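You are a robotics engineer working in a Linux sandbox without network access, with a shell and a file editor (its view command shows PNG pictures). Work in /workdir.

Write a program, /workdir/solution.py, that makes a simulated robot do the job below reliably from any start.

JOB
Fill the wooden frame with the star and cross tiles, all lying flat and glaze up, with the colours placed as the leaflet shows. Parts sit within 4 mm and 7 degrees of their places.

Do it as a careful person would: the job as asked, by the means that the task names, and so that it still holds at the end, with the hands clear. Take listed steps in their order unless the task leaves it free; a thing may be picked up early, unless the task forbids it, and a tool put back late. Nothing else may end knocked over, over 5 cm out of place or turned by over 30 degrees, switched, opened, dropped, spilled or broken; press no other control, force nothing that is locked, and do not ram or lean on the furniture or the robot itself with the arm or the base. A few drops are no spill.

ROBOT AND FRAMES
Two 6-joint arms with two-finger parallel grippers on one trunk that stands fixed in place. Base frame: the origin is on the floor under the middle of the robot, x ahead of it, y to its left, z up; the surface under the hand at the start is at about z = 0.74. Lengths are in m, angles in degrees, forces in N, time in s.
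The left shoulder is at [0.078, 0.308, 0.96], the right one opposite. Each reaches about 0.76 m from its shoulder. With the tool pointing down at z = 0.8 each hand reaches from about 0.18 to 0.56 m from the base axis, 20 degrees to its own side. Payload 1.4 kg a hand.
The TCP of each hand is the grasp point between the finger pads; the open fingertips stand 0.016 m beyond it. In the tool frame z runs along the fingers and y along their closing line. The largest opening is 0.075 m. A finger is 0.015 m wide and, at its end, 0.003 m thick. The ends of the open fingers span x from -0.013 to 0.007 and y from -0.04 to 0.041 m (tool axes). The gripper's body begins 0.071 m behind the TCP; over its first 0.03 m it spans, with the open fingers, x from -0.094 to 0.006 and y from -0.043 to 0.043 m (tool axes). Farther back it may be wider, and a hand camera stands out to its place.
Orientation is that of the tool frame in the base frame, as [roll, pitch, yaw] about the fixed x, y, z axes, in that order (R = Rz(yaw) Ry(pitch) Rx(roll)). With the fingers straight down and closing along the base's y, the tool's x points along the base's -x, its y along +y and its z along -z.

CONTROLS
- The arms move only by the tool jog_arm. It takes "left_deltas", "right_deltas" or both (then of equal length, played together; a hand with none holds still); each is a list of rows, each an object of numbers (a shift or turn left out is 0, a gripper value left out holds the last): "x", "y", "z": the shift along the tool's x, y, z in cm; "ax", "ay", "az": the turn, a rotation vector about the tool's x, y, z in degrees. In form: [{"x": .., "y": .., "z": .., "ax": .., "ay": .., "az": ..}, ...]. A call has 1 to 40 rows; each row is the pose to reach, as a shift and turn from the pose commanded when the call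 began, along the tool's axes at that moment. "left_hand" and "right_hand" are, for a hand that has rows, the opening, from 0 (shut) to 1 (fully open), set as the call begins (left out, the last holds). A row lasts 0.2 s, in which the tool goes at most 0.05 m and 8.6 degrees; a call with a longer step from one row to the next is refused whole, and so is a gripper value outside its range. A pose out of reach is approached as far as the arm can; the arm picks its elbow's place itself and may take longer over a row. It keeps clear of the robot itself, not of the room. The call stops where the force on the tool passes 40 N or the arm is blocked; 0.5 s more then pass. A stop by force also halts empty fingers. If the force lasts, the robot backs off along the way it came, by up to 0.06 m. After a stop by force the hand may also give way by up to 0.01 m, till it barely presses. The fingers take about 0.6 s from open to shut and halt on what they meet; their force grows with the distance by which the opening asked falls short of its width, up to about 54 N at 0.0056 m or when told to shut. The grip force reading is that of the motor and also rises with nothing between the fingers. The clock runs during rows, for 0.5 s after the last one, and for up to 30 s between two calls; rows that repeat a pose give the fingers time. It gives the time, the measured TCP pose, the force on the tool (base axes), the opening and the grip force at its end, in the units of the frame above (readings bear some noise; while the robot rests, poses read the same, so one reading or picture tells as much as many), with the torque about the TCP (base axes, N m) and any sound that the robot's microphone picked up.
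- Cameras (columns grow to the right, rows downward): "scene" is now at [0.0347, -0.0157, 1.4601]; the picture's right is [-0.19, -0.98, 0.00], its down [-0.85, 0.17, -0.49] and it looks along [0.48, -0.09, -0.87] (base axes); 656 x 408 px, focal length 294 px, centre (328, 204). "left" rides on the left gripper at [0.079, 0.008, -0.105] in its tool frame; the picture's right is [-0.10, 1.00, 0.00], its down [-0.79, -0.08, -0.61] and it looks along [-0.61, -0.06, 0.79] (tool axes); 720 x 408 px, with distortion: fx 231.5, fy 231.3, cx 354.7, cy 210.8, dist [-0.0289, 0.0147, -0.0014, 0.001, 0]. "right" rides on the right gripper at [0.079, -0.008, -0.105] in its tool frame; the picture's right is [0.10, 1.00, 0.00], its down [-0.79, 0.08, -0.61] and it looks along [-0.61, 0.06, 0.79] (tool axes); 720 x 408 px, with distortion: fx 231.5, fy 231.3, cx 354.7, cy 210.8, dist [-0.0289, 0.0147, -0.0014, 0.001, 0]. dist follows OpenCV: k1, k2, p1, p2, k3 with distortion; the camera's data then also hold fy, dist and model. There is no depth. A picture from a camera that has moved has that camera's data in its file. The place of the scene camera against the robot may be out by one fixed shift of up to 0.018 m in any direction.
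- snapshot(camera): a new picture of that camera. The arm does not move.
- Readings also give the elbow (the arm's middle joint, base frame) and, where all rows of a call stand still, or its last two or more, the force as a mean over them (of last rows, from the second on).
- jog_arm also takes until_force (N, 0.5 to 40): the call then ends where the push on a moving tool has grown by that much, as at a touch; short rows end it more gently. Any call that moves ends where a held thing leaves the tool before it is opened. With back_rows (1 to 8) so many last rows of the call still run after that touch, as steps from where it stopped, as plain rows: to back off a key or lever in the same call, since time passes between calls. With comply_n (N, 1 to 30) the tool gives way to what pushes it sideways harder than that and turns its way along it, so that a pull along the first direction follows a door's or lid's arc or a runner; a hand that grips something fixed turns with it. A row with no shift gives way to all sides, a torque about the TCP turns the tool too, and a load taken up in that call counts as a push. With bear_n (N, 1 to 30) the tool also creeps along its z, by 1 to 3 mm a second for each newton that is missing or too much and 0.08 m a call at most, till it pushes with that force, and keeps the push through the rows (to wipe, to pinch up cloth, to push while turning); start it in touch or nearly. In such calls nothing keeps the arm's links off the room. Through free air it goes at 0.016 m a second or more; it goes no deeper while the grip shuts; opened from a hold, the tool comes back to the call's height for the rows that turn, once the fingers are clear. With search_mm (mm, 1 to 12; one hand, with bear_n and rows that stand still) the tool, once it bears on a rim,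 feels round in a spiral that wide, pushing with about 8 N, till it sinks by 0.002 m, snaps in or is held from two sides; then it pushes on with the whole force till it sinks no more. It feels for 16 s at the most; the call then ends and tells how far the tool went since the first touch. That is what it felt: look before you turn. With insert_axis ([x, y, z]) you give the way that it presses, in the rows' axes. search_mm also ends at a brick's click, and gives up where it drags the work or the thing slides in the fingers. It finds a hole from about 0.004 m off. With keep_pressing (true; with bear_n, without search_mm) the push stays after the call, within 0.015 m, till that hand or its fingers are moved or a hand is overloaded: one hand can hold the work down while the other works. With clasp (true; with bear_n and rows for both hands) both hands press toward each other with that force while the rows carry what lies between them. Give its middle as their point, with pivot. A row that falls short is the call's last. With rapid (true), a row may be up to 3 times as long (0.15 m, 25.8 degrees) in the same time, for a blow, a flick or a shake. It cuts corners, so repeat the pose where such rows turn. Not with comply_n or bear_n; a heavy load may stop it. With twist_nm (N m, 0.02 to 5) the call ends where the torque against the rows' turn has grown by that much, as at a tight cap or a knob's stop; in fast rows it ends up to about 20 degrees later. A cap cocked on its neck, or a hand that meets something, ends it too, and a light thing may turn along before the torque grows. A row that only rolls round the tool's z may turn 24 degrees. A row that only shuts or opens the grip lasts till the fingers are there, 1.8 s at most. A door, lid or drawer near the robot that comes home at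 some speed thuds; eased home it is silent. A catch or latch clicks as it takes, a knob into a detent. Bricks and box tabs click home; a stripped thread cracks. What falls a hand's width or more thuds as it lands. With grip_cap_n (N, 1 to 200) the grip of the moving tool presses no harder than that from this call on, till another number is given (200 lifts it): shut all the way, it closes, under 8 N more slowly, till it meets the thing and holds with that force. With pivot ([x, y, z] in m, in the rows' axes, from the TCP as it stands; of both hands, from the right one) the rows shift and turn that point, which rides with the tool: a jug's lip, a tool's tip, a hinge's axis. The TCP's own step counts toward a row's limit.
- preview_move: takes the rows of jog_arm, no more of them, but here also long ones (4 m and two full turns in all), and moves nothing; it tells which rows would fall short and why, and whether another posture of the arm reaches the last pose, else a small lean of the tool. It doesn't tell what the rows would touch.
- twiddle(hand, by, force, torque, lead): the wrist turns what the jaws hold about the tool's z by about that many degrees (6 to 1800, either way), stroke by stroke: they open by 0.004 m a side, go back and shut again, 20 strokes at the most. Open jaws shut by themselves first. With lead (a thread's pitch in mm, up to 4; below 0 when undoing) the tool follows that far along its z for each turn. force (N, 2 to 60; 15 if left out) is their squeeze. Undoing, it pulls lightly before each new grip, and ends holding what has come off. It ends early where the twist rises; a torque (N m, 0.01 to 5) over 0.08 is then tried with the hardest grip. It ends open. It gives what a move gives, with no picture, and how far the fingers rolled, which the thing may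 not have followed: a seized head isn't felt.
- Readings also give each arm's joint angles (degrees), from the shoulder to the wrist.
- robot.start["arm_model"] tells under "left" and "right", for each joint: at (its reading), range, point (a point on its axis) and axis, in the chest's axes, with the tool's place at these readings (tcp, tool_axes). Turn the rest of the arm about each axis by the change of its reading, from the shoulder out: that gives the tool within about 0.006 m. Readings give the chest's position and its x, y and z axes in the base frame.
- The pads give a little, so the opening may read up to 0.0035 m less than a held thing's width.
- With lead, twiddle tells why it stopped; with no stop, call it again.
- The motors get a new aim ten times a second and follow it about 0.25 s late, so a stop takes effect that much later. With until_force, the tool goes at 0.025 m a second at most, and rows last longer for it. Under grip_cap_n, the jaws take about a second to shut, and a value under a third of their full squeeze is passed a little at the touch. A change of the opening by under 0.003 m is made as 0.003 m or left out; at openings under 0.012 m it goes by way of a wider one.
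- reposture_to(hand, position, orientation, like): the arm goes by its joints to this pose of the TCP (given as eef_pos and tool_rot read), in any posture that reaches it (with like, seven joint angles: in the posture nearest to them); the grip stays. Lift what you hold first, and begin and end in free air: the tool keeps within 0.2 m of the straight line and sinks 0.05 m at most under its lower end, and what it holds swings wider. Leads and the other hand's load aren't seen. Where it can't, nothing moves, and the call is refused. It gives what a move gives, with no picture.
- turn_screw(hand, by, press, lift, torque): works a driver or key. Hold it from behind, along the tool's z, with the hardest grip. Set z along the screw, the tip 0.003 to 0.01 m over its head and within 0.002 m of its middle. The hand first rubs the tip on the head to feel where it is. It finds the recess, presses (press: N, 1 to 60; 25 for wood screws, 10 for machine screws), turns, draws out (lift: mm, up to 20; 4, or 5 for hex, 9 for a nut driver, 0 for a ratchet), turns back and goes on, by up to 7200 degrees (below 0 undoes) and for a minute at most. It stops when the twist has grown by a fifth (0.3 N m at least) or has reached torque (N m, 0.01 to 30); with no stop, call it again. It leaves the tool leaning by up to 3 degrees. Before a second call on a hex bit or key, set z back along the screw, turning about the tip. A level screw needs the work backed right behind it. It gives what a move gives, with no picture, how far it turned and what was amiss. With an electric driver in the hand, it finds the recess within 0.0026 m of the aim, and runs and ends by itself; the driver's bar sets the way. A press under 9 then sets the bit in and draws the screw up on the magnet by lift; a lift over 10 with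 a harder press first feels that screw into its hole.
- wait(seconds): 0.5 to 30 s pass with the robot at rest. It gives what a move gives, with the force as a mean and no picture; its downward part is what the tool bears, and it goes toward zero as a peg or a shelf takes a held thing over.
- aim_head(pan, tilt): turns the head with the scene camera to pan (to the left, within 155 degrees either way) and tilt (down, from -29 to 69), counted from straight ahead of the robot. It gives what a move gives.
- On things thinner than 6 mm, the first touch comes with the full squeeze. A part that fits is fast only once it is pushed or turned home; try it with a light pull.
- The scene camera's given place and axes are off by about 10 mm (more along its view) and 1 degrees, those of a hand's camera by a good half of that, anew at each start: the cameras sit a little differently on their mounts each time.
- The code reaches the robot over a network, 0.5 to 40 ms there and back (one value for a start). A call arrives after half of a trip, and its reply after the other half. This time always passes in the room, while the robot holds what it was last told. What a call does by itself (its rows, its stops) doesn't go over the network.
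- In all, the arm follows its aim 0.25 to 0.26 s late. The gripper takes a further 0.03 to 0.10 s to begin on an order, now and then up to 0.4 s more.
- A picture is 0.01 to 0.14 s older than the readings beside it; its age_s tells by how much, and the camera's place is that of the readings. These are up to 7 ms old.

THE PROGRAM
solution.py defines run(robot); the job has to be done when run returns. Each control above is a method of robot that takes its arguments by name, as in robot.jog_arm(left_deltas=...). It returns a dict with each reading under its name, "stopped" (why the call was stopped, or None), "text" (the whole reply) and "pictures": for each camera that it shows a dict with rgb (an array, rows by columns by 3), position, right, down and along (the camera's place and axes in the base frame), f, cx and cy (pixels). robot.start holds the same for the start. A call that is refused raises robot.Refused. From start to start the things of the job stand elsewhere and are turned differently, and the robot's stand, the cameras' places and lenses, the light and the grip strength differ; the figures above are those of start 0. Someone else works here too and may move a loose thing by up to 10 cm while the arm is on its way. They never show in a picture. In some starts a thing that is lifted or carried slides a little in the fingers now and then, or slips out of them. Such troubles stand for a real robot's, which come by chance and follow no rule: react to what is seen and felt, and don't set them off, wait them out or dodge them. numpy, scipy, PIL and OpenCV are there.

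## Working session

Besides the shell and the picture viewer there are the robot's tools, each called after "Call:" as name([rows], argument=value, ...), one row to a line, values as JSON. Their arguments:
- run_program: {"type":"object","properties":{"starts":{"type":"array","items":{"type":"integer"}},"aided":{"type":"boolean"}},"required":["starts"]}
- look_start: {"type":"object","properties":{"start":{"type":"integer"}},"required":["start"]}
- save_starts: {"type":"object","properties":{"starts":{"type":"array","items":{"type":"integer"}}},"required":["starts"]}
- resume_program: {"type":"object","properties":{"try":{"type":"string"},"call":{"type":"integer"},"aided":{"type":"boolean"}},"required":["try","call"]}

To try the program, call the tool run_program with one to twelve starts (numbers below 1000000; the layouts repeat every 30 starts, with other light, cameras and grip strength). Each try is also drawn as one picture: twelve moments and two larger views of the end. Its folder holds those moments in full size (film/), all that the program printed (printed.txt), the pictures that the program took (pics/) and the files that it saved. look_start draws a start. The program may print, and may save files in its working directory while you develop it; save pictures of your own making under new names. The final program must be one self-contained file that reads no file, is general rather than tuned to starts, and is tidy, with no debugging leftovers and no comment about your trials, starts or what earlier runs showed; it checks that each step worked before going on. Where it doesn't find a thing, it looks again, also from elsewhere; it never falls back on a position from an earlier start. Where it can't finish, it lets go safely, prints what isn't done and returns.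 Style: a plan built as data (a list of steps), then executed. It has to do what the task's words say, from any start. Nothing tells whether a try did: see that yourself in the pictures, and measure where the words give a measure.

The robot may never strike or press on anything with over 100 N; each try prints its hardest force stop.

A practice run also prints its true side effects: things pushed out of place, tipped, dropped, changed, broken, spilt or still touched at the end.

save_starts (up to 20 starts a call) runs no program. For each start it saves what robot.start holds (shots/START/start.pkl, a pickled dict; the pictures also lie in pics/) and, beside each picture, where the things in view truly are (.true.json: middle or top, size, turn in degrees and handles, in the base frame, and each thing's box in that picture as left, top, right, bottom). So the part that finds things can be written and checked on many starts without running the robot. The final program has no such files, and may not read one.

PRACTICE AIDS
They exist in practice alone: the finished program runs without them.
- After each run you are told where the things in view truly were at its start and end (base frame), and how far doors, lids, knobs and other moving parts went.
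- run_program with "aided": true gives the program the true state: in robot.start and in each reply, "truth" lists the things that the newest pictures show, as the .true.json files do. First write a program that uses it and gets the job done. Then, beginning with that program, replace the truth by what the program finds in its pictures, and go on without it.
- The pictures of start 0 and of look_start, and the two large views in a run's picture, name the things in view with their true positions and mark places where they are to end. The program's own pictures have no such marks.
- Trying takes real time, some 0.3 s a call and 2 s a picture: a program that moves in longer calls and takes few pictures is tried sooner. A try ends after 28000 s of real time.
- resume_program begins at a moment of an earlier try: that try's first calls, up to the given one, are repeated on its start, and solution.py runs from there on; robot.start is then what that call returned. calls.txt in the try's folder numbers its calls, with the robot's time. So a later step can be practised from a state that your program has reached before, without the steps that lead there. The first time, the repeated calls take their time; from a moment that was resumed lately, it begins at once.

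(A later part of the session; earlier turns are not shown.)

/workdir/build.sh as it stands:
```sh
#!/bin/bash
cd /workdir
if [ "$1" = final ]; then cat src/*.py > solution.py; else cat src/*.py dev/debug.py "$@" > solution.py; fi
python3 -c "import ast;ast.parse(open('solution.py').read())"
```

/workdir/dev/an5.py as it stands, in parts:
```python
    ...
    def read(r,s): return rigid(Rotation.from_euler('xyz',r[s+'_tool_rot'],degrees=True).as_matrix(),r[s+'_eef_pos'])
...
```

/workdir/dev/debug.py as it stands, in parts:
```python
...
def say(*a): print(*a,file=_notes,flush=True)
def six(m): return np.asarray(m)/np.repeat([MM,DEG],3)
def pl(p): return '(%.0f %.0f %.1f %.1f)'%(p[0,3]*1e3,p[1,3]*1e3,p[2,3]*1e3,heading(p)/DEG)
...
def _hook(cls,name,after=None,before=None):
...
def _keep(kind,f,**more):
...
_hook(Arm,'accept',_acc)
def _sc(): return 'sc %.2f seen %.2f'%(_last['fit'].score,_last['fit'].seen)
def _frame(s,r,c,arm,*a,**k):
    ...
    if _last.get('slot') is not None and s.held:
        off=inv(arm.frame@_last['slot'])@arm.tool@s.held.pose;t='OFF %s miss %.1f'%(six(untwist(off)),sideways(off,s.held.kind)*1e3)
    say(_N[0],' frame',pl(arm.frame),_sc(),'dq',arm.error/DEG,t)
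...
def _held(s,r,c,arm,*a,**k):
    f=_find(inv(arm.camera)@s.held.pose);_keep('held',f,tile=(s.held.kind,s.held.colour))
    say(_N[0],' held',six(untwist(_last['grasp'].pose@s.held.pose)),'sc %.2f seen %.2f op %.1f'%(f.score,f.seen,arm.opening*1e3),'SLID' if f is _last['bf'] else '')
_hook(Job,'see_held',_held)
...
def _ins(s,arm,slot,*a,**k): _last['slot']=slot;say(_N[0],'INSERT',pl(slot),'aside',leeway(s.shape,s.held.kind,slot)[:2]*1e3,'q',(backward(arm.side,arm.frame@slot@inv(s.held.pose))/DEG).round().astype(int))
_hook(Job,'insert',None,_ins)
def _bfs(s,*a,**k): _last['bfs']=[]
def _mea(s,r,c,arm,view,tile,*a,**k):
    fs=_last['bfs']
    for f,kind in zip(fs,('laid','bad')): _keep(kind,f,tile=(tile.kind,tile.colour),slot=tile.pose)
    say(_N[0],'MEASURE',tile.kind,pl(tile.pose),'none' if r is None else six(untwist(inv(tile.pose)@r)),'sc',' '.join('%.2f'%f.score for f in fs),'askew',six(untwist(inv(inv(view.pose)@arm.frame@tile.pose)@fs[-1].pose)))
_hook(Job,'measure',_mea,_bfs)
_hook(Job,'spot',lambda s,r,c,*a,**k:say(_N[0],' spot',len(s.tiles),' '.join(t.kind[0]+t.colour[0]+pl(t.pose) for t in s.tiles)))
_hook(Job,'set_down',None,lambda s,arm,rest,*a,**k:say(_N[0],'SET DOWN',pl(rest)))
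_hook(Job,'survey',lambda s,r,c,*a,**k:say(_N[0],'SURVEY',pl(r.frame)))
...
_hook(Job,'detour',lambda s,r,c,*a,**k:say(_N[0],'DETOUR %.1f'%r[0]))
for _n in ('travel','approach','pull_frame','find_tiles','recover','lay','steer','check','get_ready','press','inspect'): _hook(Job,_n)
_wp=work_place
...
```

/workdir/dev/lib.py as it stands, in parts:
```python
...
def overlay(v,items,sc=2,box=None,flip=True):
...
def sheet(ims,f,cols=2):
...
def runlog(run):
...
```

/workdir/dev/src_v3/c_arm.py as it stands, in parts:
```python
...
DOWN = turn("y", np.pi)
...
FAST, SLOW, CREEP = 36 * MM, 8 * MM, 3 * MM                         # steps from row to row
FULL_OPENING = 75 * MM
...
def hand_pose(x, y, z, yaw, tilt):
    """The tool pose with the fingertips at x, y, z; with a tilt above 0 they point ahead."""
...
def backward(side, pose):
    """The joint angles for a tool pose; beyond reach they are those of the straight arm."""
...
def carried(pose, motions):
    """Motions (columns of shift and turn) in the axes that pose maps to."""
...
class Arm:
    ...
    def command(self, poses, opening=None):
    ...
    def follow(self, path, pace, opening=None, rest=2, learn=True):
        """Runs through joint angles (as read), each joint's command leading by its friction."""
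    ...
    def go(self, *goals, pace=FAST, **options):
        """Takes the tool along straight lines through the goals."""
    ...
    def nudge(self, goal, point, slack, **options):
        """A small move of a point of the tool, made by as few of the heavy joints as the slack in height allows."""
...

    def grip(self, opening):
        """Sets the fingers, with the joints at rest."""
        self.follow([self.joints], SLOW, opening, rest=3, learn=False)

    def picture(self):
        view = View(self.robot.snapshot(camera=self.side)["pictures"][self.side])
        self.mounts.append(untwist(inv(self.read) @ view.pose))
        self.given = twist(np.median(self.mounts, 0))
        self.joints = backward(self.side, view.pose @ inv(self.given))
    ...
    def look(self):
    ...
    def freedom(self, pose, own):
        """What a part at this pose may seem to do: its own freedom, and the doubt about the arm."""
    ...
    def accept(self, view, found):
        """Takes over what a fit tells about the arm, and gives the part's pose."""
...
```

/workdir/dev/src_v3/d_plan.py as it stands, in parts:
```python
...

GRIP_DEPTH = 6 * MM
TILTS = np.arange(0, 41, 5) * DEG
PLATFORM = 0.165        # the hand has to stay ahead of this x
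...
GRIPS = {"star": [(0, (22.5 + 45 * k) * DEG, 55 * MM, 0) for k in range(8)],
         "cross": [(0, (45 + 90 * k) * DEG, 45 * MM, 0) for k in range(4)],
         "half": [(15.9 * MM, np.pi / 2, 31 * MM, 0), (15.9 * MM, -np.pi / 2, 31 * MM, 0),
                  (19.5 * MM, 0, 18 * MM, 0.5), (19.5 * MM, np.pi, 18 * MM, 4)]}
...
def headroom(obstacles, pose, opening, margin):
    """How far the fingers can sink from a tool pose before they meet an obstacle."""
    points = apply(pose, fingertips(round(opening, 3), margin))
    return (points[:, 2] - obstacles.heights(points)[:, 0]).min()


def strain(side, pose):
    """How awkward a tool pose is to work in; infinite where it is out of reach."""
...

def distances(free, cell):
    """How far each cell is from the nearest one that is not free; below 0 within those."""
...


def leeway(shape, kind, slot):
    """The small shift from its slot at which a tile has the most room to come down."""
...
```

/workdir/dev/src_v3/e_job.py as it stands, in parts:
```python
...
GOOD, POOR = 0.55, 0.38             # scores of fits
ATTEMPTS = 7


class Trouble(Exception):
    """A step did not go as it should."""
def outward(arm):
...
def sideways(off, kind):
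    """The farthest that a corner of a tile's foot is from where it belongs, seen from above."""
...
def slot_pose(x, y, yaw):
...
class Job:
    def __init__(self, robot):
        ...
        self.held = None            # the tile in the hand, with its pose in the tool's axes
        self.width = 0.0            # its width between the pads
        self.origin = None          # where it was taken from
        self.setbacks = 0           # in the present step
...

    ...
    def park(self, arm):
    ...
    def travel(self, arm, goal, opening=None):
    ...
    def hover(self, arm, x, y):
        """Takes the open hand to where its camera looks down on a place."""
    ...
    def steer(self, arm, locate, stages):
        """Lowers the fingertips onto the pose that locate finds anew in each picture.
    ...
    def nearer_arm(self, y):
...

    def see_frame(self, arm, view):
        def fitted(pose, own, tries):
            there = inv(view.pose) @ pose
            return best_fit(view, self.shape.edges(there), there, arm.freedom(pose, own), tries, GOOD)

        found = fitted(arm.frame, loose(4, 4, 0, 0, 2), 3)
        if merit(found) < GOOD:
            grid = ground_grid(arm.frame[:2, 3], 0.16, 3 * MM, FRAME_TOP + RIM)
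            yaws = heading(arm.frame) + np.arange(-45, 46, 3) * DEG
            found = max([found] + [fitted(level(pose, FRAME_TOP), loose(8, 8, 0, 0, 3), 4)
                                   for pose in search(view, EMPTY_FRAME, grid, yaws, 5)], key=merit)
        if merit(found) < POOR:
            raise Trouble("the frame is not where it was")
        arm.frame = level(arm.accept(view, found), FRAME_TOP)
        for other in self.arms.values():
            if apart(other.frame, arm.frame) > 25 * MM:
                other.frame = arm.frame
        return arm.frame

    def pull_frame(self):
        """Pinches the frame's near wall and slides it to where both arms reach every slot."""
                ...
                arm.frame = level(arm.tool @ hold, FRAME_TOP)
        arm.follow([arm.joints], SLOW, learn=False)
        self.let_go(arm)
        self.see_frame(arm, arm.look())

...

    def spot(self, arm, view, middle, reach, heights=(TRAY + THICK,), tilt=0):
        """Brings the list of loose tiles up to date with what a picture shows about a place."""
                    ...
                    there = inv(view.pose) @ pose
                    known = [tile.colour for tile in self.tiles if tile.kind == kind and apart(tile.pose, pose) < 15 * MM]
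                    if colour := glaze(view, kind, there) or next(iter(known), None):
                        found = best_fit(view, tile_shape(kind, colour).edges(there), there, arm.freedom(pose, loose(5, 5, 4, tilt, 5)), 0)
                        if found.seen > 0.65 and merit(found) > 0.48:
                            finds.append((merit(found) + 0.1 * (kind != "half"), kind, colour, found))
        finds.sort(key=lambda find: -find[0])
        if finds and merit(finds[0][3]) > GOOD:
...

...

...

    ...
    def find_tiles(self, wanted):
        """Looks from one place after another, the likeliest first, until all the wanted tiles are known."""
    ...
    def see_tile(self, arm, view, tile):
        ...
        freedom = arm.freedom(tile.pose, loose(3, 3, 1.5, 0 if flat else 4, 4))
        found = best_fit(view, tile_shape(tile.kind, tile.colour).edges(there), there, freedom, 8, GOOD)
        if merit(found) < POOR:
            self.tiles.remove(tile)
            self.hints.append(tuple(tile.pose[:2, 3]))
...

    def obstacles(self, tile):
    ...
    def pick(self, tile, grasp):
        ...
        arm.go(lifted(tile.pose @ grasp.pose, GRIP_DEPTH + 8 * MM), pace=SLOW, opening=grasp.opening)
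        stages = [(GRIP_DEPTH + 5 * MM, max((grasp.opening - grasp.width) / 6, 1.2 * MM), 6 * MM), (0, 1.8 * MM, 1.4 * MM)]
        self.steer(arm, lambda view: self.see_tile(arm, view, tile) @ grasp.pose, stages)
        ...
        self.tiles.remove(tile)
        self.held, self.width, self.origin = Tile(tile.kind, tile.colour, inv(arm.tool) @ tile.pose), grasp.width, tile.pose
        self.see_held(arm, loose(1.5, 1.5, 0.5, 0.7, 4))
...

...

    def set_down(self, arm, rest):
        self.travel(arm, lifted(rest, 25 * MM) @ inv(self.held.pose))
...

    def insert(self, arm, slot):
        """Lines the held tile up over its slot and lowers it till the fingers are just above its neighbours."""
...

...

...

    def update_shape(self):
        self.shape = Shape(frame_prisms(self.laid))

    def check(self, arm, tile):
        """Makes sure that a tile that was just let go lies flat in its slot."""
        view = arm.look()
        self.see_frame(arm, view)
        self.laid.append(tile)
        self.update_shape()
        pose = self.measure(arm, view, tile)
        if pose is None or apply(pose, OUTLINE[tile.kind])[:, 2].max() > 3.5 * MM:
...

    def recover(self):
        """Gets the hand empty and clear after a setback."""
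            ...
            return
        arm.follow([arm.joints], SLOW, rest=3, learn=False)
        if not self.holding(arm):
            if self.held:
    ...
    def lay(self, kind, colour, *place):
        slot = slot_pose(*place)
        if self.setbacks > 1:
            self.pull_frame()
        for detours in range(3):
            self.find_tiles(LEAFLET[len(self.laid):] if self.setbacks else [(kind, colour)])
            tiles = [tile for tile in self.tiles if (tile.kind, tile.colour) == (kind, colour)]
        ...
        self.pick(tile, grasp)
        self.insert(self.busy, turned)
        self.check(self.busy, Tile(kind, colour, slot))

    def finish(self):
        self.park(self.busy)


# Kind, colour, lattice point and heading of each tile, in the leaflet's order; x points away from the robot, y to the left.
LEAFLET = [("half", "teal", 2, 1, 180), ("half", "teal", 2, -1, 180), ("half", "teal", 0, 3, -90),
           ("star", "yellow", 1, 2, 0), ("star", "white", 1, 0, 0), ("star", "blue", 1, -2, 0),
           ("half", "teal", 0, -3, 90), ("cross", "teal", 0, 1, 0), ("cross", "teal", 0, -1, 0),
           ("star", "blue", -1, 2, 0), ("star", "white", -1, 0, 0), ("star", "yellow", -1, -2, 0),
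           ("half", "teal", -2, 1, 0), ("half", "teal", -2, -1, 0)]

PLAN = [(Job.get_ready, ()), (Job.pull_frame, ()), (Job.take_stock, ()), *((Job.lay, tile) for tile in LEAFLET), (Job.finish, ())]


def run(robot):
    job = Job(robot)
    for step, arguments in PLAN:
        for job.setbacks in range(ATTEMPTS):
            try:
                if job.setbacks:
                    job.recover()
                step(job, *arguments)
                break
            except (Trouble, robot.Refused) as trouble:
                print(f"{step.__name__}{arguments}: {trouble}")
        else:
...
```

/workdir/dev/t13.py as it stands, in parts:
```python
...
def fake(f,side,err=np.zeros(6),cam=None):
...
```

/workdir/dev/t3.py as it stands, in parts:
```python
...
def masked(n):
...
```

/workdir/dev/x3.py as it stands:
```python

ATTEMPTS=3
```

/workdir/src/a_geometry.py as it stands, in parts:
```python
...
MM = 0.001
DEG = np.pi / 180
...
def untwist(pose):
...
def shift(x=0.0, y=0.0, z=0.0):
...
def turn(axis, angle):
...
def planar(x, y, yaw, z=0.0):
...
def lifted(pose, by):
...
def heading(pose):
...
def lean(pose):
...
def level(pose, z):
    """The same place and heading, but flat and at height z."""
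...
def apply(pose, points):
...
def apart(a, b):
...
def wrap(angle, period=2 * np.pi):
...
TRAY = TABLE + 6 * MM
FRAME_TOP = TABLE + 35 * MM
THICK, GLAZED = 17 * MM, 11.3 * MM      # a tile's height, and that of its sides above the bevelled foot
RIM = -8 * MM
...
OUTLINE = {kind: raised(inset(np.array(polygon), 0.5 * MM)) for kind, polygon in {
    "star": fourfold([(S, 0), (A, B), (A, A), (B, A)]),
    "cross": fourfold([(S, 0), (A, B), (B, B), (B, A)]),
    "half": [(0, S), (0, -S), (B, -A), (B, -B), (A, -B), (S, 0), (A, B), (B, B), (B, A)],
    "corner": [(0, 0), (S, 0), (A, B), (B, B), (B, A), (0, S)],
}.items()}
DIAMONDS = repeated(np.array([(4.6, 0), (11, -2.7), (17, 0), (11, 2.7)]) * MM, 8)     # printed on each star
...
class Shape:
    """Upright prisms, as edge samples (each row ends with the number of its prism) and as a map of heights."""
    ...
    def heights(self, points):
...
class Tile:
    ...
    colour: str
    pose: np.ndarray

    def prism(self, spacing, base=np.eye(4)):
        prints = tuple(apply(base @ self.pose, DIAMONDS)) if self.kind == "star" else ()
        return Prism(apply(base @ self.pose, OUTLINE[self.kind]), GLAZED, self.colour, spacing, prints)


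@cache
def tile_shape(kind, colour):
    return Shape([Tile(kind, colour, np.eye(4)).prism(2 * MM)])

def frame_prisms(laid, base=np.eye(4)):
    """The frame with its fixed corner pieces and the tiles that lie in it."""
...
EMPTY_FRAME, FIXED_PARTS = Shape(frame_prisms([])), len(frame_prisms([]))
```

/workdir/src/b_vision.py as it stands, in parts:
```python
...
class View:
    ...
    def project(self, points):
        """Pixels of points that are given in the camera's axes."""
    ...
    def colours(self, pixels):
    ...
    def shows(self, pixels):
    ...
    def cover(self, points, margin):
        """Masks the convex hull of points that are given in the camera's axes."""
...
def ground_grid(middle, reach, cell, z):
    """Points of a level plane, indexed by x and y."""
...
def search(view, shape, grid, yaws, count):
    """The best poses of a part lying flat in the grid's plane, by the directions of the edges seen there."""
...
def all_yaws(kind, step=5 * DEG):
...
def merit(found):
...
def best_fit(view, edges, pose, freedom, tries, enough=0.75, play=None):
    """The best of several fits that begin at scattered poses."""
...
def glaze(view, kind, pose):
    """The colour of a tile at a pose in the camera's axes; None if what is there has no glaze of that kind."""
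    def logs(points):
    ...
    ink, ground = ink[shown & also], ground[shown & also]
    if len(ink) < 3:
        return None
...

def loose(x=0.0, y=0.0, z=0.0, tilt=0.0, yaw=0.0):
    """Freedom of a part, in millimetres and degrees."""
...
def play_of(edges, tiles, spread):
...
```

```bash
cd /workdir; python3 - <<'E'
p='src/b_vision.py';s=open(p).read()
old=s[s.index('    if len(ink) < 3:'):s.index('def loose')]
new='''    if len(ink) < 3 or abs(contrast := np.median((ink - ground).mean(1))) < 0.05:
        return None
    warmth = np.mean((ink + ground) @ [0.5, 0.5, -1])
    if contrast > 0.2 and warmth < 0.1:
        return "blue"
    if contrast < -0.3 and not -0.35 < warmth < 0.6:
        return "yellow" if warmth > 0 else "white"
    return "unclear"


'''
s=s.replace(old,new)
s=s.replace('"""The colour of a tile at a pose in the camera\'s axes; None if what is there has no glaze of that kind."""','"""The colour of a tile at a pose in the camera\'s axes: "unclear" under glare, None if no such glaze is there."""')
open(p,'w').write(s)

p='src/c_arm.py';s=open(p).read()
s=s.replace('''    def grip(self, opening):
        """Sets the fingers, with the joints at rest."""
        self.follow([self.joints], SLOW, opening, rest=3, learn=False)
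''','''    def grip(self, opening):
        """Sets the fingers, with the arm at rest."""
        self.command([self.aim] * 4, opening)

    def relax(self):
        """Takes the push out of the command."""
        self.follow([self.joints], SLOW, rest=3, learn=False)
''')
open(p,'w').write(s)

p='src/d_plan.py';s=open(p).read()
s=s.replace("GRIP_DEPTH = 6 * MM\n","GRIP_DEPTH = 4.5 * MM\nPAD_LIP = 2.3 * MM      # the fingers touch things this far below their outline\n")
s=s.replace("return (points[:, 2] - obstacles.heights(points)[:, 0]).min()","return (points[:, 2] - obstacles.heights(points)[:, 0]).min() - PAD_LIP")
s=s.replace('''def distances(free, cell):''','''def snug(slot, empty):
    """Where a tile is best left: a little off its slot, away from the neighbouring slots that are still empty."""
    away = sum((slot[:3, 3] - other[:3, 3] for other in empty if apart(slot, other) < 1.5 * S), np.zeros(3))
    return shift(*1.1 * MM * away / max(norm(away), MM)) @ slot


def distances(free, cell):''')
open(p,'w').write(s)

p='src/e_job.py';s=open(p).read()
old=s[s.index('    def see_frame(self'):s.index('        arm.frame = level(arm.accept(view, found), FRAME_TOP)')]
new='''    def see_frame(self, arm, view):
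        """Finds the frame, and the tiles in it, in a picture of the hand's camera."""
        def fitted(pose, own, tries):
            there = inv(view.pose) @ pose
            edges = self.shape.edges(there)
            return best_fit(view, edges, there, arm.freedom(pose, own), tries, 0.62, play_of(edges, self.laid, PLAY))

        found = fitted(arm.frame, loose(4, 4, 0, 0, 2), 3)
        if merit(found) < GOOD:
            grid = ground_grid(arm.frame[:2, 3], 0.16, 3 * MM, FRAME_TOP + RIM)
            yaws = heading(arm.frame) + np.arange(-45, 46, 3) * DEG
            found = max([found] + [fitted(level(pose, FRAME_TOP), loose(8, 8, 0, 0, 3), 4)
                                   for pose in search(view, EMPTY_FRAME, grid, yaws, 5)], key=merit)
        if merit(found) < POOR:
            raise Trouble("the frame is not where it was")
        if merit(found) > GOOD:
            for tile, amounts in zip(self.laid, found.amounts[:-12].reshape(-1, 3)):
                tile.drift = np.clip(tile.drift + PLAY * amounts, -4 * MM, 4 * MM)
            self.shape = Shape(frame_prisms(self.laid))
'''
s=s.replace(old,new)
s=s.replace("ATTEMPTS = 7\n","PLAY = 0.7 * MM                      # by which a laid tile may shift from one picture to the next\nATTEMPTS = 7\n")
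s=s.replace("        arm.follow([arm.joints], SLOW, learn=False)\n        self.let_go(arm)","        arm.relax()\n        self.let_go(arm)")
s=s.replace("        arm.follow([arm.joints], SLOW, rest=3, learn=False)\n","        arm.relax()\n")
s=s.replace('''                    known = [tile.colour for tile in self.tiles if tile.kind == kind and apart(tile.pose, pose) < 15 * MM]
                    if colour := glaze(view, kind, there) or next(iter(known), None):
''','''                    known = [tile.colour for tile in self.tiles if tile.kind == kind and apart(tile.pose, pose) < 20 * MM]
                    colour = glaze(view, kind, there)
                    if colour := known[0] if known and colour in (None, "unclear") else colour:
''')
s=s.replace('''finds.append((merit(found) + 0.1 * (kind != "half"), kind, colour, found))''','''whole = kind != "half" and colour != "unclear" and found.seen > 0.9
                            finds.append((merit(found) + 0.1 * whole, kind, colour, found))''')
s=s.replace("there, freedom, 8, GOOD)\n        if merit(found) < POOR:\n            self.tiles.remove","there, freedom, 6, 0.68)\n        if merit(found) < POOR:\n            self.tiles.remove")
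s=s.replace("(0, 1.8 * MM, 1.4 * MM)]","(0, 1.8 * MM, 1.3 * MM)]")
old=s[s.index('        self.held, self.width, self.origin = Tile('):s.index('    def set_down(')]
new='''        self.held, self.width, self.origin = Tile(tile.kind, tile.colour, None), grasp.width, tile.pose
        self.hold = self.held.pose = inv(arm.tool) @ tile.pose
        self.see_held(arm, loose(1.5, 1.5, 0.25, 0.7, 4))
        self.hold = self.held.pose
        arm.go(lifted(arm.tool, 28 * MM), pace=2 * SLOW, rest=0)

    def holding(self, arm):
        return self.held is not None and abs(arm.opening - self.width) < 9 * MM

    def see_held(self, arm, freedom=loose(0.4, 0.4, 0.1, 0.8, 1)):
        """Finds the tile in the fingers, also where it has slid; gives the picture with the tile masked."""
        view, tile = arm.look(), self.held
        if not self.holding(arm):
            raise Trouble("the tile is not in the hand")
        there = inv(arm.camera) @ self.hold
        edges = tile_shape(tile.kind, tile.colour).edges(there)
        sliding = carried(inv(self.hold), np.diag([2.5 * MM, 0.5 * MM, 1.5 * MM, 1 * DEG, 6 * DEG, 2 * DEG]))
        found, slid = best_fit(view, edges, there, freedom, 2, 0.6), best_fit(view, edges, there, sliding, 8, 0.6)
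        if slid.score > found.score + 0.12:
            found, self.hold = slid, arm.camera @ slid.pose
        if found.score < 0.25:
            raise Trouble("the tile does not sit well in the hand")
        tile.pose = arm.camera @ found.pose
        if (colour := glaze(view, tile.kind, found.pose)) not in (tile.colour, "unclear", None) and found.score > POOR:
            tile.colour = colour
            raise Trouble("the tile has another colour")
        view.cover(apply(found.pose, np.vstack([OUTLINE[tile.kind], OUTLINE[tile.kind] - [0, 0, THICK]])), 2)
        return view

    def let_go(self, arm):
        arm.grip(min(arm.opening + 7 * MM, FULL_OPENING))
        self.held = None
        arm.go(lifted(arm.tool, 16 * MM), pace=SLOW, rest=0)
        arm.go(lifted(arm.tool, 35 * MM), opening=FULL_OPENING)

'''
s=s.replace(old,new)
s=s.replace("        self.width = 0.0            # its width between the pads\n","        self.hold = None            # that pose as it was taken, or after its last slide\n        self.width = 0.0            # its width between the pads\n")
old=s[s.index('    def insert(self'):s.index('    def recover(self')]
new='''    def place_held(self, arm, place):
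        """Looks how high the held tile is above a place in the frame, and how far beside it."""
        self.see_frame(arm, self.see_held(arm))
        off = inv(arm.frame @ place) @ arm.tool @ self.held.pose
        return off[2, 3], sideways(off, self.held.kind)

    def carry(self, arm, place, height):
        """The tool pose that has the held tile at a height above a place in the frame."""
        return arm.frame @ lifted(place, height) @ inv(self.held.pose)

    def ease(self, arm, place, height, slack=MM, learn=True):
        foot = apply(self.held.pose, np.array([0, 0, 3 * MM - THICK]))
        arm.nudge(self.carry(arm, place, height), foot, slack, learn=learn)

    def lowest(self, arm, slot):
        """The height of the held tile in its slot at which the fingers are just clear of its neighbours."""
        return max(0, -headroom(self.shape, slot @ inv(self.held.pose), arm.opening + 4 * MM, 3 * MM)) + 1.3 * MM

    def enter(self, arm, slot):
        """Lines the held tile up over the gap that its neighbours leave, and lowers it into that."""
        for _ in range(3):
            if strain(arm.side, self.carry(arm, slot, 0)) == np.inf:
                raise Trouble("the slot is out of reach")
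            self.travel(arm, self.carry(arm, slot, THICK + 25 * MM))
            if self.place_held(arm, slot)[1] < 30 * MM:
                break
        place, stalls = shift(*leeway(self.shape, self.held.kind, slot)) @ slot, 0
        arm.go(self.carry(arm, place, THICK + 7 * MM), pace=SLOW)
        for attempt in range(20):
            height, miss = self.place_held(arm, place)
            lowest = self.lowest(arm, slot)
            if height < max(THICK - 5 * MM, min(lowest + 1.5 * MM, THICK - 2.5 * MM)):
                return
            dither = 0.4 * MM * min(stalls, 4) * turn("z", 2.4 * stalls)[:3, 0]
            place = shift(*leeway(self.shape, self.held.kind, slot) + dither) @ slot
            if height < THICK - 1.5 * MM or height < THICK + 9 * MM and miss < (1.5 + 0.08 * attempt) * MM:
                self.ease(arm, place, min(max(lowest, 7 * MM), height - (5 + min(stalls, 5)) * MM), learn=False)
                stalls += 1
            else:
                self.ease(arm, place, THICK + 3.5 * MM, 1.5 * MM)
        raise Trouble("the tile does not go into its slot")

    def seat(self, arm, slot):
        """Takes the held tile down in its slot and up against the neighbours that lie there, and lets it go."""
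        place, push = snug(slot, self.empty_slots()), np.zeros(3)
        for attempt in range(6):
            now = inv(arm.frame) @ arm.tool @ self.held.pose
            lowest, short = self.lowest(arm, slot), (place - now)[:3, 3] * [1, 1, 0]
            intrusion = short @ (place - slot)[:3, 3] / MM - 1.1 * MM
            low = now[2, 3] < max(lowest + 1.5 * MM, 6 * MM)
            if low and sideways(inv(place) @ now, self.held.kind) < (1.5 + 0.25 * attempt) * MM and intrusion < 0.15 * attempt * MM:
                break
            self.ease(arm, shift(*push) @ place, max(lowest, 3 * MM), 0.7 * MM)
            height, miss = self.place_held(arm, slot)
            stuck = apart(inv(arm.frame) @ arm.tool @ self.held.pose, now) < 0.5 * MM
            push = (push + 0.5 * short) * stuck
        else:
            if height > lowest + 5 * MM or miss > 3.5 * MM:
                raise Trouble("the tile does not go down in its slot")
        tile = Laid(self.held.kind, self.held.colour, slot, inv(arm.frame) @ arm.tool @ self.held.pose)
        self.let_go(arm)
        return tile

    def empty_slots(self):
        slots = [slot_pose(*entry[2:]) for entry in LEAFLET]
        return [slot for slot in slots if all(apart(slot, tile.slot) > MM for tile in self.laid)]

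    def measure(self, arm, view, tile):
        """Finds a laid tile in the picture; gives its pose in the frame's axes, or None where it is not seen."""
        there = inv(view.pose) @ arm.frame @ tile.pose
        edges = self.shape.edges(inv(view.pose) @ arm.frame)
        edges = edges[edges[:, 10] == FIXED_PARTS + self.laid.index(tile)]
        flat = best_fit(view, edges, inv(view.pose) @ arm.frame, carried(tile.pose, loose(1.2, 1.2, 0.4, 0.5, 2)), 4, 0.72)
        if flat.score > 0.72:
            return tile.pose
        askew = best_fit(view, tile_shape(tile.kind, tile.colour).edges(there), there @ shift(z=5 * MM), loose(3, 3, 4, 9, 5), 20, 0.9)
        if askew.score > max(flat.score + 0.12, 0.5):
            return inv(arm.frame) @ view.pose @ askew.pose
        return tile.pose if flat.score > POOR else None

    def press(self, arm, pose, slot):
        """Sets the shut fingers on a tile that hangs, and draws it toward its slot."""
        middle = np.array([GRIPS["half"][0][0] * (pose.kind == "half"), 0, 0])
        top, home = apply(arm.frame @ pose.pose, middle), apply(arm.frame @ slot, middle)
        hands = [hand_pose(*top, yaw * DEG, tilt) for yaw in range(-60, 61, 15) for tilt in TILTS[:5]]
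        hand = min(hands, key=lambda hand: strain(arm.side, hand) + lean(hand @ DOWN))
        self.travel(arm, lifted(hand, 30 * MM), 14 * MM)
        frame = arm.frame
        moved = self.see_frame(arm, arm.look()) @ inv(frame)
        way = (home - top) * [1, 1, 0]
        way *= 1 + 6 * MM / max(norm(way), MM)
        arm.go(lifted(moved @ hand, 6 * MM), pace=SLOW)
        down = lifted(moved @ hand, FRAME_TOP - top[2] - 5 * MM)
        across = [turn("z", angle * DEG)[:3, :3] @ way for angle in (0, 60, -60, 0)]
        arm.go(down, *(shift(*step) @ down for step in across), down, pace=CREEP, learn=False)
        arm.go(lifted(arm.tool, 16 * MM), pace=SLOW, rest=0)
        arm.go(lifted(arm.tool, 35 * MM), opening=FULL_OPENING)

    def check(self, arm, tile):
        """Makes sure that a tile lies flat in its slot, and presses it home where it hangs."""
        unseen = 0
        for attempt in range(5):
            view = arm.look()
            self.see_frame(arm, view)
            pose = self.measure(arm, view, tile)
            if pose is None:
                if (unseen := unseen + 1) > 2:
                    break
            elif apply(pose, OUTLINE[tile.kind])[:, 2].max() < 6 * MM:
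                return
            elif apart(pose, tile.slot) > 12 * MM:
                break
            elif attempt:
                self.press(arm, Tile(tile.kind, tile.colour, pose), tile.slot)
                continue
            self.hover(arm, *(arm.frame @ tile.slot)[:2, 3] + self.chance.uniform(-0.03, 0.03, 2))
        self.laid.remove(tile)
        self.shape = Shape(frame_prisms(self.laid))
        self.hints.append(tuple(arm.frame[:2, 3]))
        raise Trouble("the tile does not lie flat")

'''
s=s.replace(old,new)
s=s.replace('''        self.insert(self.busy, turned)
        self.check(self.busy, Tile(kind, colour, slot))

    def finish(self):
        self.park(self.busy)
''','''        self.enter(self.busy, turned)
        self.laid.append(self.seat(self.busy, turned))
        self.shape = Shape(frame_prisms(self.laid))
        self.check(self.busy, self.laid[-1])

    def inspect(self):
        """Looks at every tile in the frame once more, and lays those that are amiss anew."""
        for entry in self.unlaid():
            self.lay(*entry)
        for tile in list(self.laid):
            arm = self.nearer_arm(tile.slot[1, 3] + MM)
        
    def finish(self):
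        if self.busy:
            self.park(self.busy)
''')
open(p,'w').write(s)
E
```

```text
(no output)
```

```bash
cd /workdir; python3 - <<'E'
p='src/a_geometry.py';s=open(p).read()
s=s.replace('''    pose: np.ndarray

    def prism(''','''    pose: np.ndarray
    slot: np.ndarray = None     # where it belongs, once it lies in the frame

    def slide(self, dx=0.0, dy=0.0, arc=0.0):
        """Moves a laid tile within the play that its slot leaves."""
        off = inv(self.slot) @ shift(dx, dy) @ self.pose @ turn("z", arc / S)
        dx, dy, arc = np.clip([*off[:2, 3], S * heading(off)], -4 * MM, 4 * MM)
        self.pose = self.slot @ planar(dx, dy, arc / S)

    def prism(''')
open(p,'w').write(s)
p='src/e_job.py';s=open(p).read()
s=s.replace("                tile.drift = np.clip(tile.drift + PLAY * amounts, -4 * MM, 4 * MM)\n            self.shape = Shape(frame_prisms(self.laid))","                tile.slide(*PLAY * amounts)\n            self.update_shape()")
s=s.replace("        self.shape = Shape(frame_prisms(self.laid))\n","        self.update_shape()\n")
s=s.replace('''    def pull_frame(self):''','''    def update_shape(self):
        self.shape = Shape(frame_prisms(self.laid))

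    def unlaid(self):
        return [entry for entry in LEAFLET if all(apart(slot_pose(*entry[2:]), tile.slot) > MM for tile in self.laid)]

    def pull_frame(self):''')
old=s[s.index('    def empty_slots(self'):s.index('    def measure(self')]
s=s.replace(old,'')
s=s.replace("snug(slot, self.empty_slots())","snug(slot, [slot_pose(*entry[2:]) for entry in self.unlaid()])")
s=s.replace("max(lowest, 3 * MM), 0.7 * MM)","max(lowest, 3 * MM), 0.7 * MM, learn=False)").replace("push = (push + 0.5 * short) * stuck","push = (push + short) * stuck")
s=s.replace('''        tile = Laid(self.held.kind, self.held.colour, slot, inv(arm.frame) @ arm.tool @ self.held.pose)
        self.let_go(arm)
        return tile
''','''        self.laid.append(replace(self.held, pose=inv(arm.frame) @ arm.tool @ self.held.pose, slot=slot))
        self.laid[-1].slide()
        self.update_shape()
        self.let_go(arm)
''')
old=s[s.index('    def press(self'):s.index('    def check(self')]
new='''    def press(self, arm, tile, pose):
        """Sets the fingertips on a tile that hangs at a pose, and works it toward its slot."""
        middle = np.array([GRIPS[tile.kind][0][0], 0, 0])
        top, home = apply(arm.frame @ pose, middle), apply(arm.frame @ tile.slot, middle)
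        hands = [hand_pose(*top, yaw * DEG, tilt) for yaw in range(-60, 61, 15) for tilt in TILTS[:5]]
        hand = min(hands, key=lambda hand: strain(arm.side, hand) + lean(hand @ DOWN))
        self.travel(arm, lifted(hand, 30 * MM), 14 * MM)
        hand = inv(arm.frame) @ hand
        self.steer(arm, lambda view: self.see_frame(arm, view) @ hand, [(8 * MM, 3 * MM, 3 * MM)])
        way = (home - top) * [1, 1, 0]
        way *= 1 + 6 * MM / max(norm(way), MM)
        down = lifted(arm.frame @ hand, FRAME_TOP - top[2] - 3 * MM)
        strokes = [shift(*apply(turn("z", angle * DEG), way)) @ down for angle in (0, 60, -60, 0)]
        arm.go(down, *strokes, down, pace=CREEP, learn=False)
        self.withdraw(arm)

'''
s=s.replace(old,new)
s=s.replace("self.press(arm, Tile(tile.kind, tile.colour, pose), tile.slot)","self.press(arm, tile, pose)")
s=s.replace('''        self.held = None
        arm.go(lifted(arm.tool, 16 * MM), pace=SLOW, rest=0)
''','''        self.held = None
        self.withdraw(arm)

    def withdraw(self, arm):
        arm.go(lifted(arm.tool, 16 * MM), pace=SLOW, rest=0)
''')
s=s.replace("self.find_tiles(LEAFLET[len(self.laid):] if self.setbacks else","self.find_tiles(self.unlaid() if self.setbacks else")
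s=s.replace('''        slot = slot_pose(*place)
        if self.setbacks > 1:''','''        slot = slot_pose(*place)
        if (kind, colour, *place) not in self.unlaid():
            return
        if self.setbacks > 1:''')
old=s[s.index('        self.laid.append(self.seat('):s.index('# Kind, colour, lattice')]
new='''        self.seat(self.busy, turned)
        self.check(self.busy, self.laid[-1])

    def inspect(self):
        """Looks at all the tiles in the frame once more; those that are amiss are pressed home or laid anew."""
        for entry in LEAFLET:
            self.lay(*entry)
        doubtful = self.laid
        for arm in self.arms.values():
            self.hover(arm, *apply(arm.frame, np.array([0, outward(arm) * S, 0]))[:2])
            self.see_frame(arm, view := arm.look())
            doubtful = [tile for tile in doubtful if self.measure(arm, view, tile) is not tile.pose]
        for tile in doubtful:
            self.hover(self.busy, *(self.busy.frame @ tile.slot)[:2, 3])
            self.check(self.busy, tile)

    def finish(self):
        if self.busy:
            self.park(self.busy)

    def persist(self, step, arguments):
        """Tries a step again and again; tells whether it worked."""
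        for self.setbacks in range(ATTEMPTS):
            try:
                if self.setbacks:
                    self.recover()
                step(self, *arguments)
                return True
            except (Trouble, self.robot.Refused) as trouble:
                print(f"Setback in {step.__name__}{arguments}: {trouble}")
        return False


'''
s=s.replace(old,new)
s=s[:s.index('PLAN = [')]+'''PLAN = [(Job.get_ready, ()), (Job.pull_frame, ()), (Job.take_stock, ()),
        *((Job.lay, tile) for tile in LEAFLET),
        (Job.inspect, ()), (Job.finish, ())]


def run(robot):
    job = Job(robot)
    for step, arguments in PLAN:
        if not job.persist(step, arguments):
            job.persist(Job.recover, ())
            job.persist(Job.finish, ())
            print(f"Not done: stopped at {step.__name__}{arguments}; tiles not laid: {job.unlaid()}")
            return
'''
open(p,'w').write(s)

p='dev/debug.py';s=open(p).read()
s=s.replace("_hook(Job,'insert',None,_ins)","_hook(Job,'enter',None,_ins)\n_hook(Job,'seat',None,lambda s,arm,slot:say(_N[0],'SEAT lowest %.1f'%(s.lowest(arm,slot)*1e3),'snug',(inv(slot)@snug(slot,[slot_pose(*e[2:]) for e in s.unlaid()]))[:2,3]*1e3))")
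s=s.replace("t='OFF %s miss %.1f'%(six(untwist(off)),sideways(off,s.held.kind)*1e3)","t='OFF %s miss %.1f'%(six(untwist(off)),sideways(off,s.held.kind)*1e3)+_true(_last['slot'],s.held,'T')")
s=s.replace("def _sc():",'''def _truth(slot,tile):
    T=_last.get('truth') or [];fr=[t for t in T if t['name']=='tile frame']
    name={'half':'half cross tile','cross':'cross tile'}.get(tile.kind,tile.colour+' star tile');ys=[t for t in T if t['name']==name]
    if not fr or not ys: return None
    f=planar(*fr[0]['centre'][:2],wrap((fr[0]['yaw']+90)*DEG,np.pi),FRAME_TOP)@slot@shift(15.9*MM*(tile.kind=='half'))
    y=min(ys,key=lambda t:norm(t['centre']-f[:3,3]));return np.r_[apply(inv(f),np.array(y['centre'])+[0,0,.0085])*1e3,y['tilt']]
def _true(slot,tile,t):
    r=_truth(slot,tile);return '' if r is None else ' %s%s'%(t,r)
def _sc():''')
old=s[s.index('def _mea('):s.index("_hook(Job,'measure'")]
new='''def _mea(s,r,c,arm,view,tile,*a,**k):
    fs=_last['bfs']
    for f,kind in zip(fs,('laid','bad')): _keep(kind,f,tile=(tile.kind,tile.colour),slot=tile.pose)
    say(_N[0],' measure' if r is tile.pose and len(s.laid)==14 else 'MEASURE',tile.kind,pl(tile.slot),'none' if r is None else six(untwist(inv(tile.slot)@r)),_true(tile.slot,tile,'T'),'sc',' '.join('%.2f'%f.score for f in fs))
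'''
s=s.replace(old,new)
s=s.replace("_hook(Job,'set_down'","_hook(Job,'press',None,lambda s,*a:say(_N[0],'PRESS'))\n_hook(Job,'set_down'").replace("'press','inspect'","'inspect'")
s=s.replace("'SLID' if f is _last['bf'] else '')","'SLID' if f is _last['bf'] else '')")
open(p,'w').write(s)
E
echo "ATTEMPTS=4" > dev/x3.py; ./build.sh dev/x3.py; python3 -m pyflakes solution.py 2>/dev/null | head; sed -n '/def seat/,/def measure/p' src/e_job.py; python3 dev/t13.py 020 60 70
```

```text
    def seat(self, arm, slot):
        """Takes the held tile down in its slot and up against the neighbours that lie there, and lets it go."""
        place, push = snug(slot, [slot_pose(*entry[2:]) for entry in self.unlaid()]), np.zeros(3)
        for attempt in range(6):
            now = inv(arm.frame) @ arm.tool @ self.held.pose
            lowest, short = self.lowest(arm, slot), (place - now)[:3, 3] * [1, 1, 0]
            intrusion = short @ (place - slot)[:3, 3] / MM - 1.1 * MM
            low = now[2, 3] < max(lowest + 1.5 * MM, 6 * MM)
            if low and sideways(inv(place) @ now, self.held.kind) < (1.5 + 0.25 * attempt) * MM and intrusion < 0.15 * attempt * MM:
                break
            self.ease(arm, shift(*push) @ place, max(lowest, 3 * MM), 0.7 * MM, learn=False)
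            height, miss = self.place_held(arm, slot)
            stuck = apart(inv(arm.frame) @ arm.tool @ self.held.pose, now) < 0.5 * MM
            push = (push + short) * stuck
        else:
            if height > lowest + 5 * MM or miss > 3.5 * MM:
                raise Trouble("the tile does not go down in its slot")
        self.laid.append(replace(self.held, pose=inv(arm.frame) @ arm.tool @ self.held.pose, slot=slot))
        self.laid[-1].slide()
        self.update_shape()
        self.let_go(arm)

    def measure(self, arm, view, tile):
61 l 6  WRONG:su(472,234) WRONG:su(393,330) WRONG:su(479,323)
{'WRONG': 3, 'ok': 10} 1.1s
```

```bash
cd /workdir; python3 - <<'E'
p='src/e_job.py';s=open(p).read()
s=s.replace('''            intrusion = short @ (place - slot)[:3, 3] / MM - 1.1 * MM
''','''            intrusion = (slot - now)[:3, 3] @ (place - slot)[:3, 3] / MM
''').replace("and intrusion < 0.15 * attempt * MM:","and intrusion <= 0.2 * attempt * MM:")
old=s[s.index('    def spot(self'):s.index('        finds.sort(')]
new='''    def identify(self, arm, view, kind, pose, tilt):
        """Fits a kind of tile to the picture near a pose; gives its colour and the fit, or None."""
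        known = [tile.colour for tile in self.tiles if tile.kind == kind and apart(tile.pose, pose) < 20 * MM]
        there, fitted, found = inv(view.pose) @ pose, None, None
        for _ in range(2):
            colour = glaze(view, kind, found.pose if found else there)
            colour = known[0] if known and colour in (None, "unclear") else colour
            if colour in (None, fitted):
                break
            freedom = arm.freedom(pose, loose(5, 5, 4, tilt, 5))
            fitted, found = colour, best_fit(view, tile_shape(kind, colour).edges(there), there, freedom, 0)
        return (colour, found) if colour and found.seen > 0.65 and merit(found) > 0.48 else None

    def spot(self, arm, view, middle, reach, heights=(TRAY + THICK,), tilt=0):
        """Brings the list of loose tiles up to date with what a picture shows about a place."""
        finds = []
        for z in heights:
            grid = ground_grid(middle, reach, 1.5 * MM, z)
            for kind in GRIPS:
                for pose in search(view, tile_shape(kind, "white" if kind == "star" else "teal"), grid, all_yaws(kind), 12):
                    if result := self.identify(arm, view, kind, pose, tilt):
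                        colour, found = result
                        whole = kind != "half" and colour != "unclear" and found.seen > 0.9
                        finds.append((merit(found) + 0.1 * whole, kind, colour, found))
'''
s=s.replace(old,new)
open(p,'w').write(s)
E
./build.sh dev/x3.py; python3 dev/t13.py 020 6 70; python3 dev/t13.py 014 6 70; python3 - <<'E'
import sys;sys.argv=['x'];__name__='y';exec(open('/workdir/dev/t13.py').read())
L,F,P=runlog('020')
for n in (451,453,459,461,463,472,288,292):
    f=P[n];side='left' if 'left' in f else 'right';x=[x for x in F if x.get('side')==side and x['n']<=n][-1]
    a0,_=fake(P[x['n']],side);err=backward(side,x['tool'])-a0.joints;arm,v=fake(f,side,err,x['cam'])
    job=Job.__new__(Job);job.tiles=[];job.is_loose=lambda *a:True;arm.frame=np.eye(4)
    look=v.pose[:3,3]+.55*v.pose[:3,2]*(.763-v.pose[2,3])/v.pose[2,2];job.spot(arm,v,look[:2],.2)
    print(n,[(t.kind,t.colour,(t.pose[:3,3]*1e3).round()) for t in job.tiles])
E
```

```text
49 l 7  WRONG:su(476,236)
55 l 6  MISS:sw(471,247)
61 l 6  WRONG:su(472,234) WRONG:su(393,330) WRONG:su(479,323)
{'ok': 39, 'WRONG': 4, 'miss': 1} 1.1s
52 l 7  WRONG:su(475,234)
54 l 7  WRONG:su(477,237)
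70 l 3  WRONG:su(482,415)
{'ok': 39, 'WRONG': 3} 1.1s
451 [('star', 'yellow', array([474., 341., 762.])), ('star', 'blue', array([305.,  74., 774.])), ('half', 'teal', array([340.,  99., 770.]))]
453 []
459 [('star', 'unclear', array([476., 340., 762.]))]
461 [('star', 'yellow', array([475., 340., 761.])), ('star', 'blue', array([306.,  67., 766.])), ('half', 'teal', array([342.,  96., 766.]))]
463 []
472 [('star', 'yellow', array([475., 336., 761.]))]
288 [('cross', 'teal', array([ 564., -278.,  759.])), ('half', 'teal', array([ 380., -230.,  760.])), ('half', 'teal', array([302., -93., 769.])), ('half', 'teal', array([ 473., -323.,  759.]))]Traceback (most recent call last):
  File "<stdin>", line 4, in <module>
KeyError: 292
```

```bash
cd /workdir; python3 - <<'E'
import sys;sys.argv=['x'];__name__='y';exec(open('/workdir/dev/t13.py').read())
def feats(v,pose):
    def logs(points):
        px=v.project(apply(pose,points))[None];return np.log(np.maximum(v.colours(px)[0],0)+5),v.shows(px)[0]
    sp=DIAMONDS.mean(1);(ink,a),(gr,b)=logs(sp),logs(1.4*apply(turn('z',np.pi/8),sp));ok=a&b
    return np.round([np.median((ink-gr)[ok].mean(1)),np.mean((ink+gr)[ok]@[.5,.5,-1]),np.exp(gr[ok].mean())],2)
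ims=[]
for run,ns in (('020',(49,55,61,453,459,463)),('014',(52,70))):
  L,F,P=runlog(run)
  for n in ns:
    f=P[n];side='left' if 'left' in f else 'right';x=[x for x in F if x.get('side')==side and x['n']<=n][-1]
    a0,_=fake(P[x['n']],side);err=backward(side,x['tool'])-a0.joints;arm,v=fake(f,side,err,x['cam'])
    job=Job.__new__(Job);job.tiles=[Tile('star','yellow',planar(.475,.34,0,.763))]*(n>400);job.is_loose=lambda *a:True;arm.frame=np.eye(4)
    sc=[];idf=Job.identify;bf=best_fit
    def best_fit(*a): r=bf(*a);sc.append(round(r.score,2));return r
    look=v.pose[:3,3]+.55*v.pose[:3,2]*(.763-v.pose[2,3])/v.pose[2,2];job.spot(arm,v,look[:2],.2);best_fit=bf
    print(n,[(t.colour,feats(v,inv(v.pose)@t.pose)) for t in job.tiles if t.kind=='star'],sorted(sc)[-3:])
    if n in(49,61): ims.append(overlay(v,[(tile_shape(t.kind,t.colour).top,inv(v.pose)@t.pose,(255,0,255)) for t in job.tiles],2,'auto'))
sheet(ims,'dev/a.png',2)
E
```

```text
49 [('white', array([ -1.18,  -0.54, 219.42])), ('yellow', array([ -0.71,   0.82, 163.68])), ('blue', array([ 1.01, -0.63, 80.56])), ('blue', array([  0.54,  -0.31, 126.54])), ('unclear', array([ -0.22,  -0.08, 243.94])), ('yellow', array([ -0.81,   0.87, 182.12]))] [np.float64(0.74), np.float64(0.76), np.float64(0.9)]
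55 [('white', array([ -1.22,  -0.67, 207.5 ])), ('blue', array([ 0.84, -0.54, 86.24])), ('yellow', array([ -0.88,   1.14, 135.28])), ('yellow', array([ -0.89,   1.13, 153.21])), ('blue', array([ 1.03, -0.69, 72.35]))] [np.float64(0.73), np.float64(0.82), np.float64(0.91)]
61 [('unclear', array([ -0.91,  -0.3 , 210.57])), ('white', array([ -0.98,  -0.36, 214.69])), ('blue', array([  0.72,  -0.39, 104.09])), ('blue', array([  0.72,  -0.39, 105.88])), ('unclear', array([ -0.17,   0.17, 216.45])), ('unclear', array([ -0.23,   0.31, 208.32]))] [np.float64(0.8), np.float64(0.87), np.float64(0.89)]
453 [('yellow', array([ -0.01,   0.62, 158.11]))] [np.float64(0.32), np.float64(0.56)]
459 [('yellow', array([ -0.19,   0.19, 230.43]))] [np.float64(0.68)]
463 [] [np.float64(0.16), np.float64(0.41)]
52 [('white', array([ -1.09,  -0.49, 216.02])), ('blue', array([  0.37,  -0.2 , 151.86])), ('blue', array([ 1.02, -0.64, 78.51])), ('unclear', array([ -0.24,  -0.08, 239.16])), ('yellow', array([ -0.72,   0.8 , 165.55])), ('yellow', array([ -0.88,   1.03, 174.76]))] [np.float64(0.76), np.float64(0.8), np.float64(0.9)]
70 [('unclear', array([ -0.68,  -0.2 , 232.18])), ('yellow', array([ -0.9 ,   0.99, 165.36])), ('yellow', array([ -0.68,   0.82, 185.09]))] [np.float64(0.57), np.float64(0.74), np.float64(0.84)]
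```

View /workdir/dev/a.png

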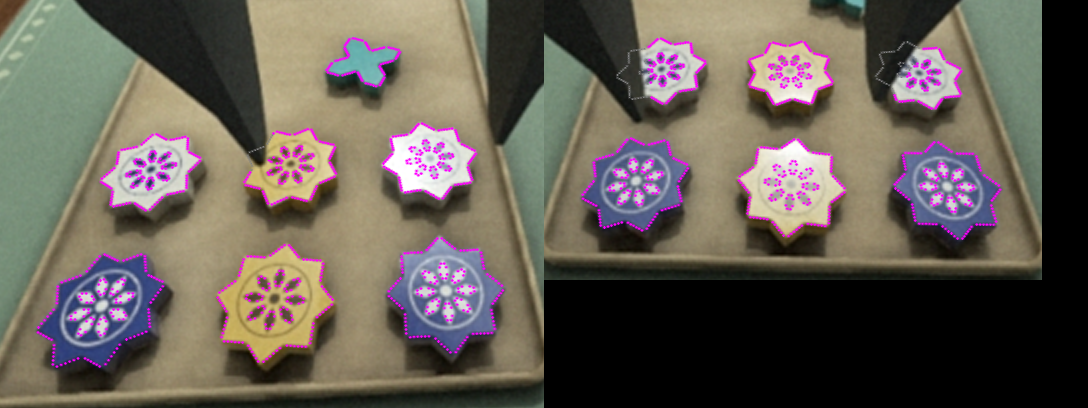

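```bash
cd /workdir; sed -i 's/not -0.35 < warmth < 0.6/not -0.25 < warmth < 0.55/' src/b_vision.py; sed -i 's/found.seen > 0.65 and merit(found) > 0.48 else None/found.seen > 0.65 and merit(found) > (POOR if known else 0.48) else None/' src/e_job.py; ./build.sh dev/x3.py
```

```text
(no output)
```

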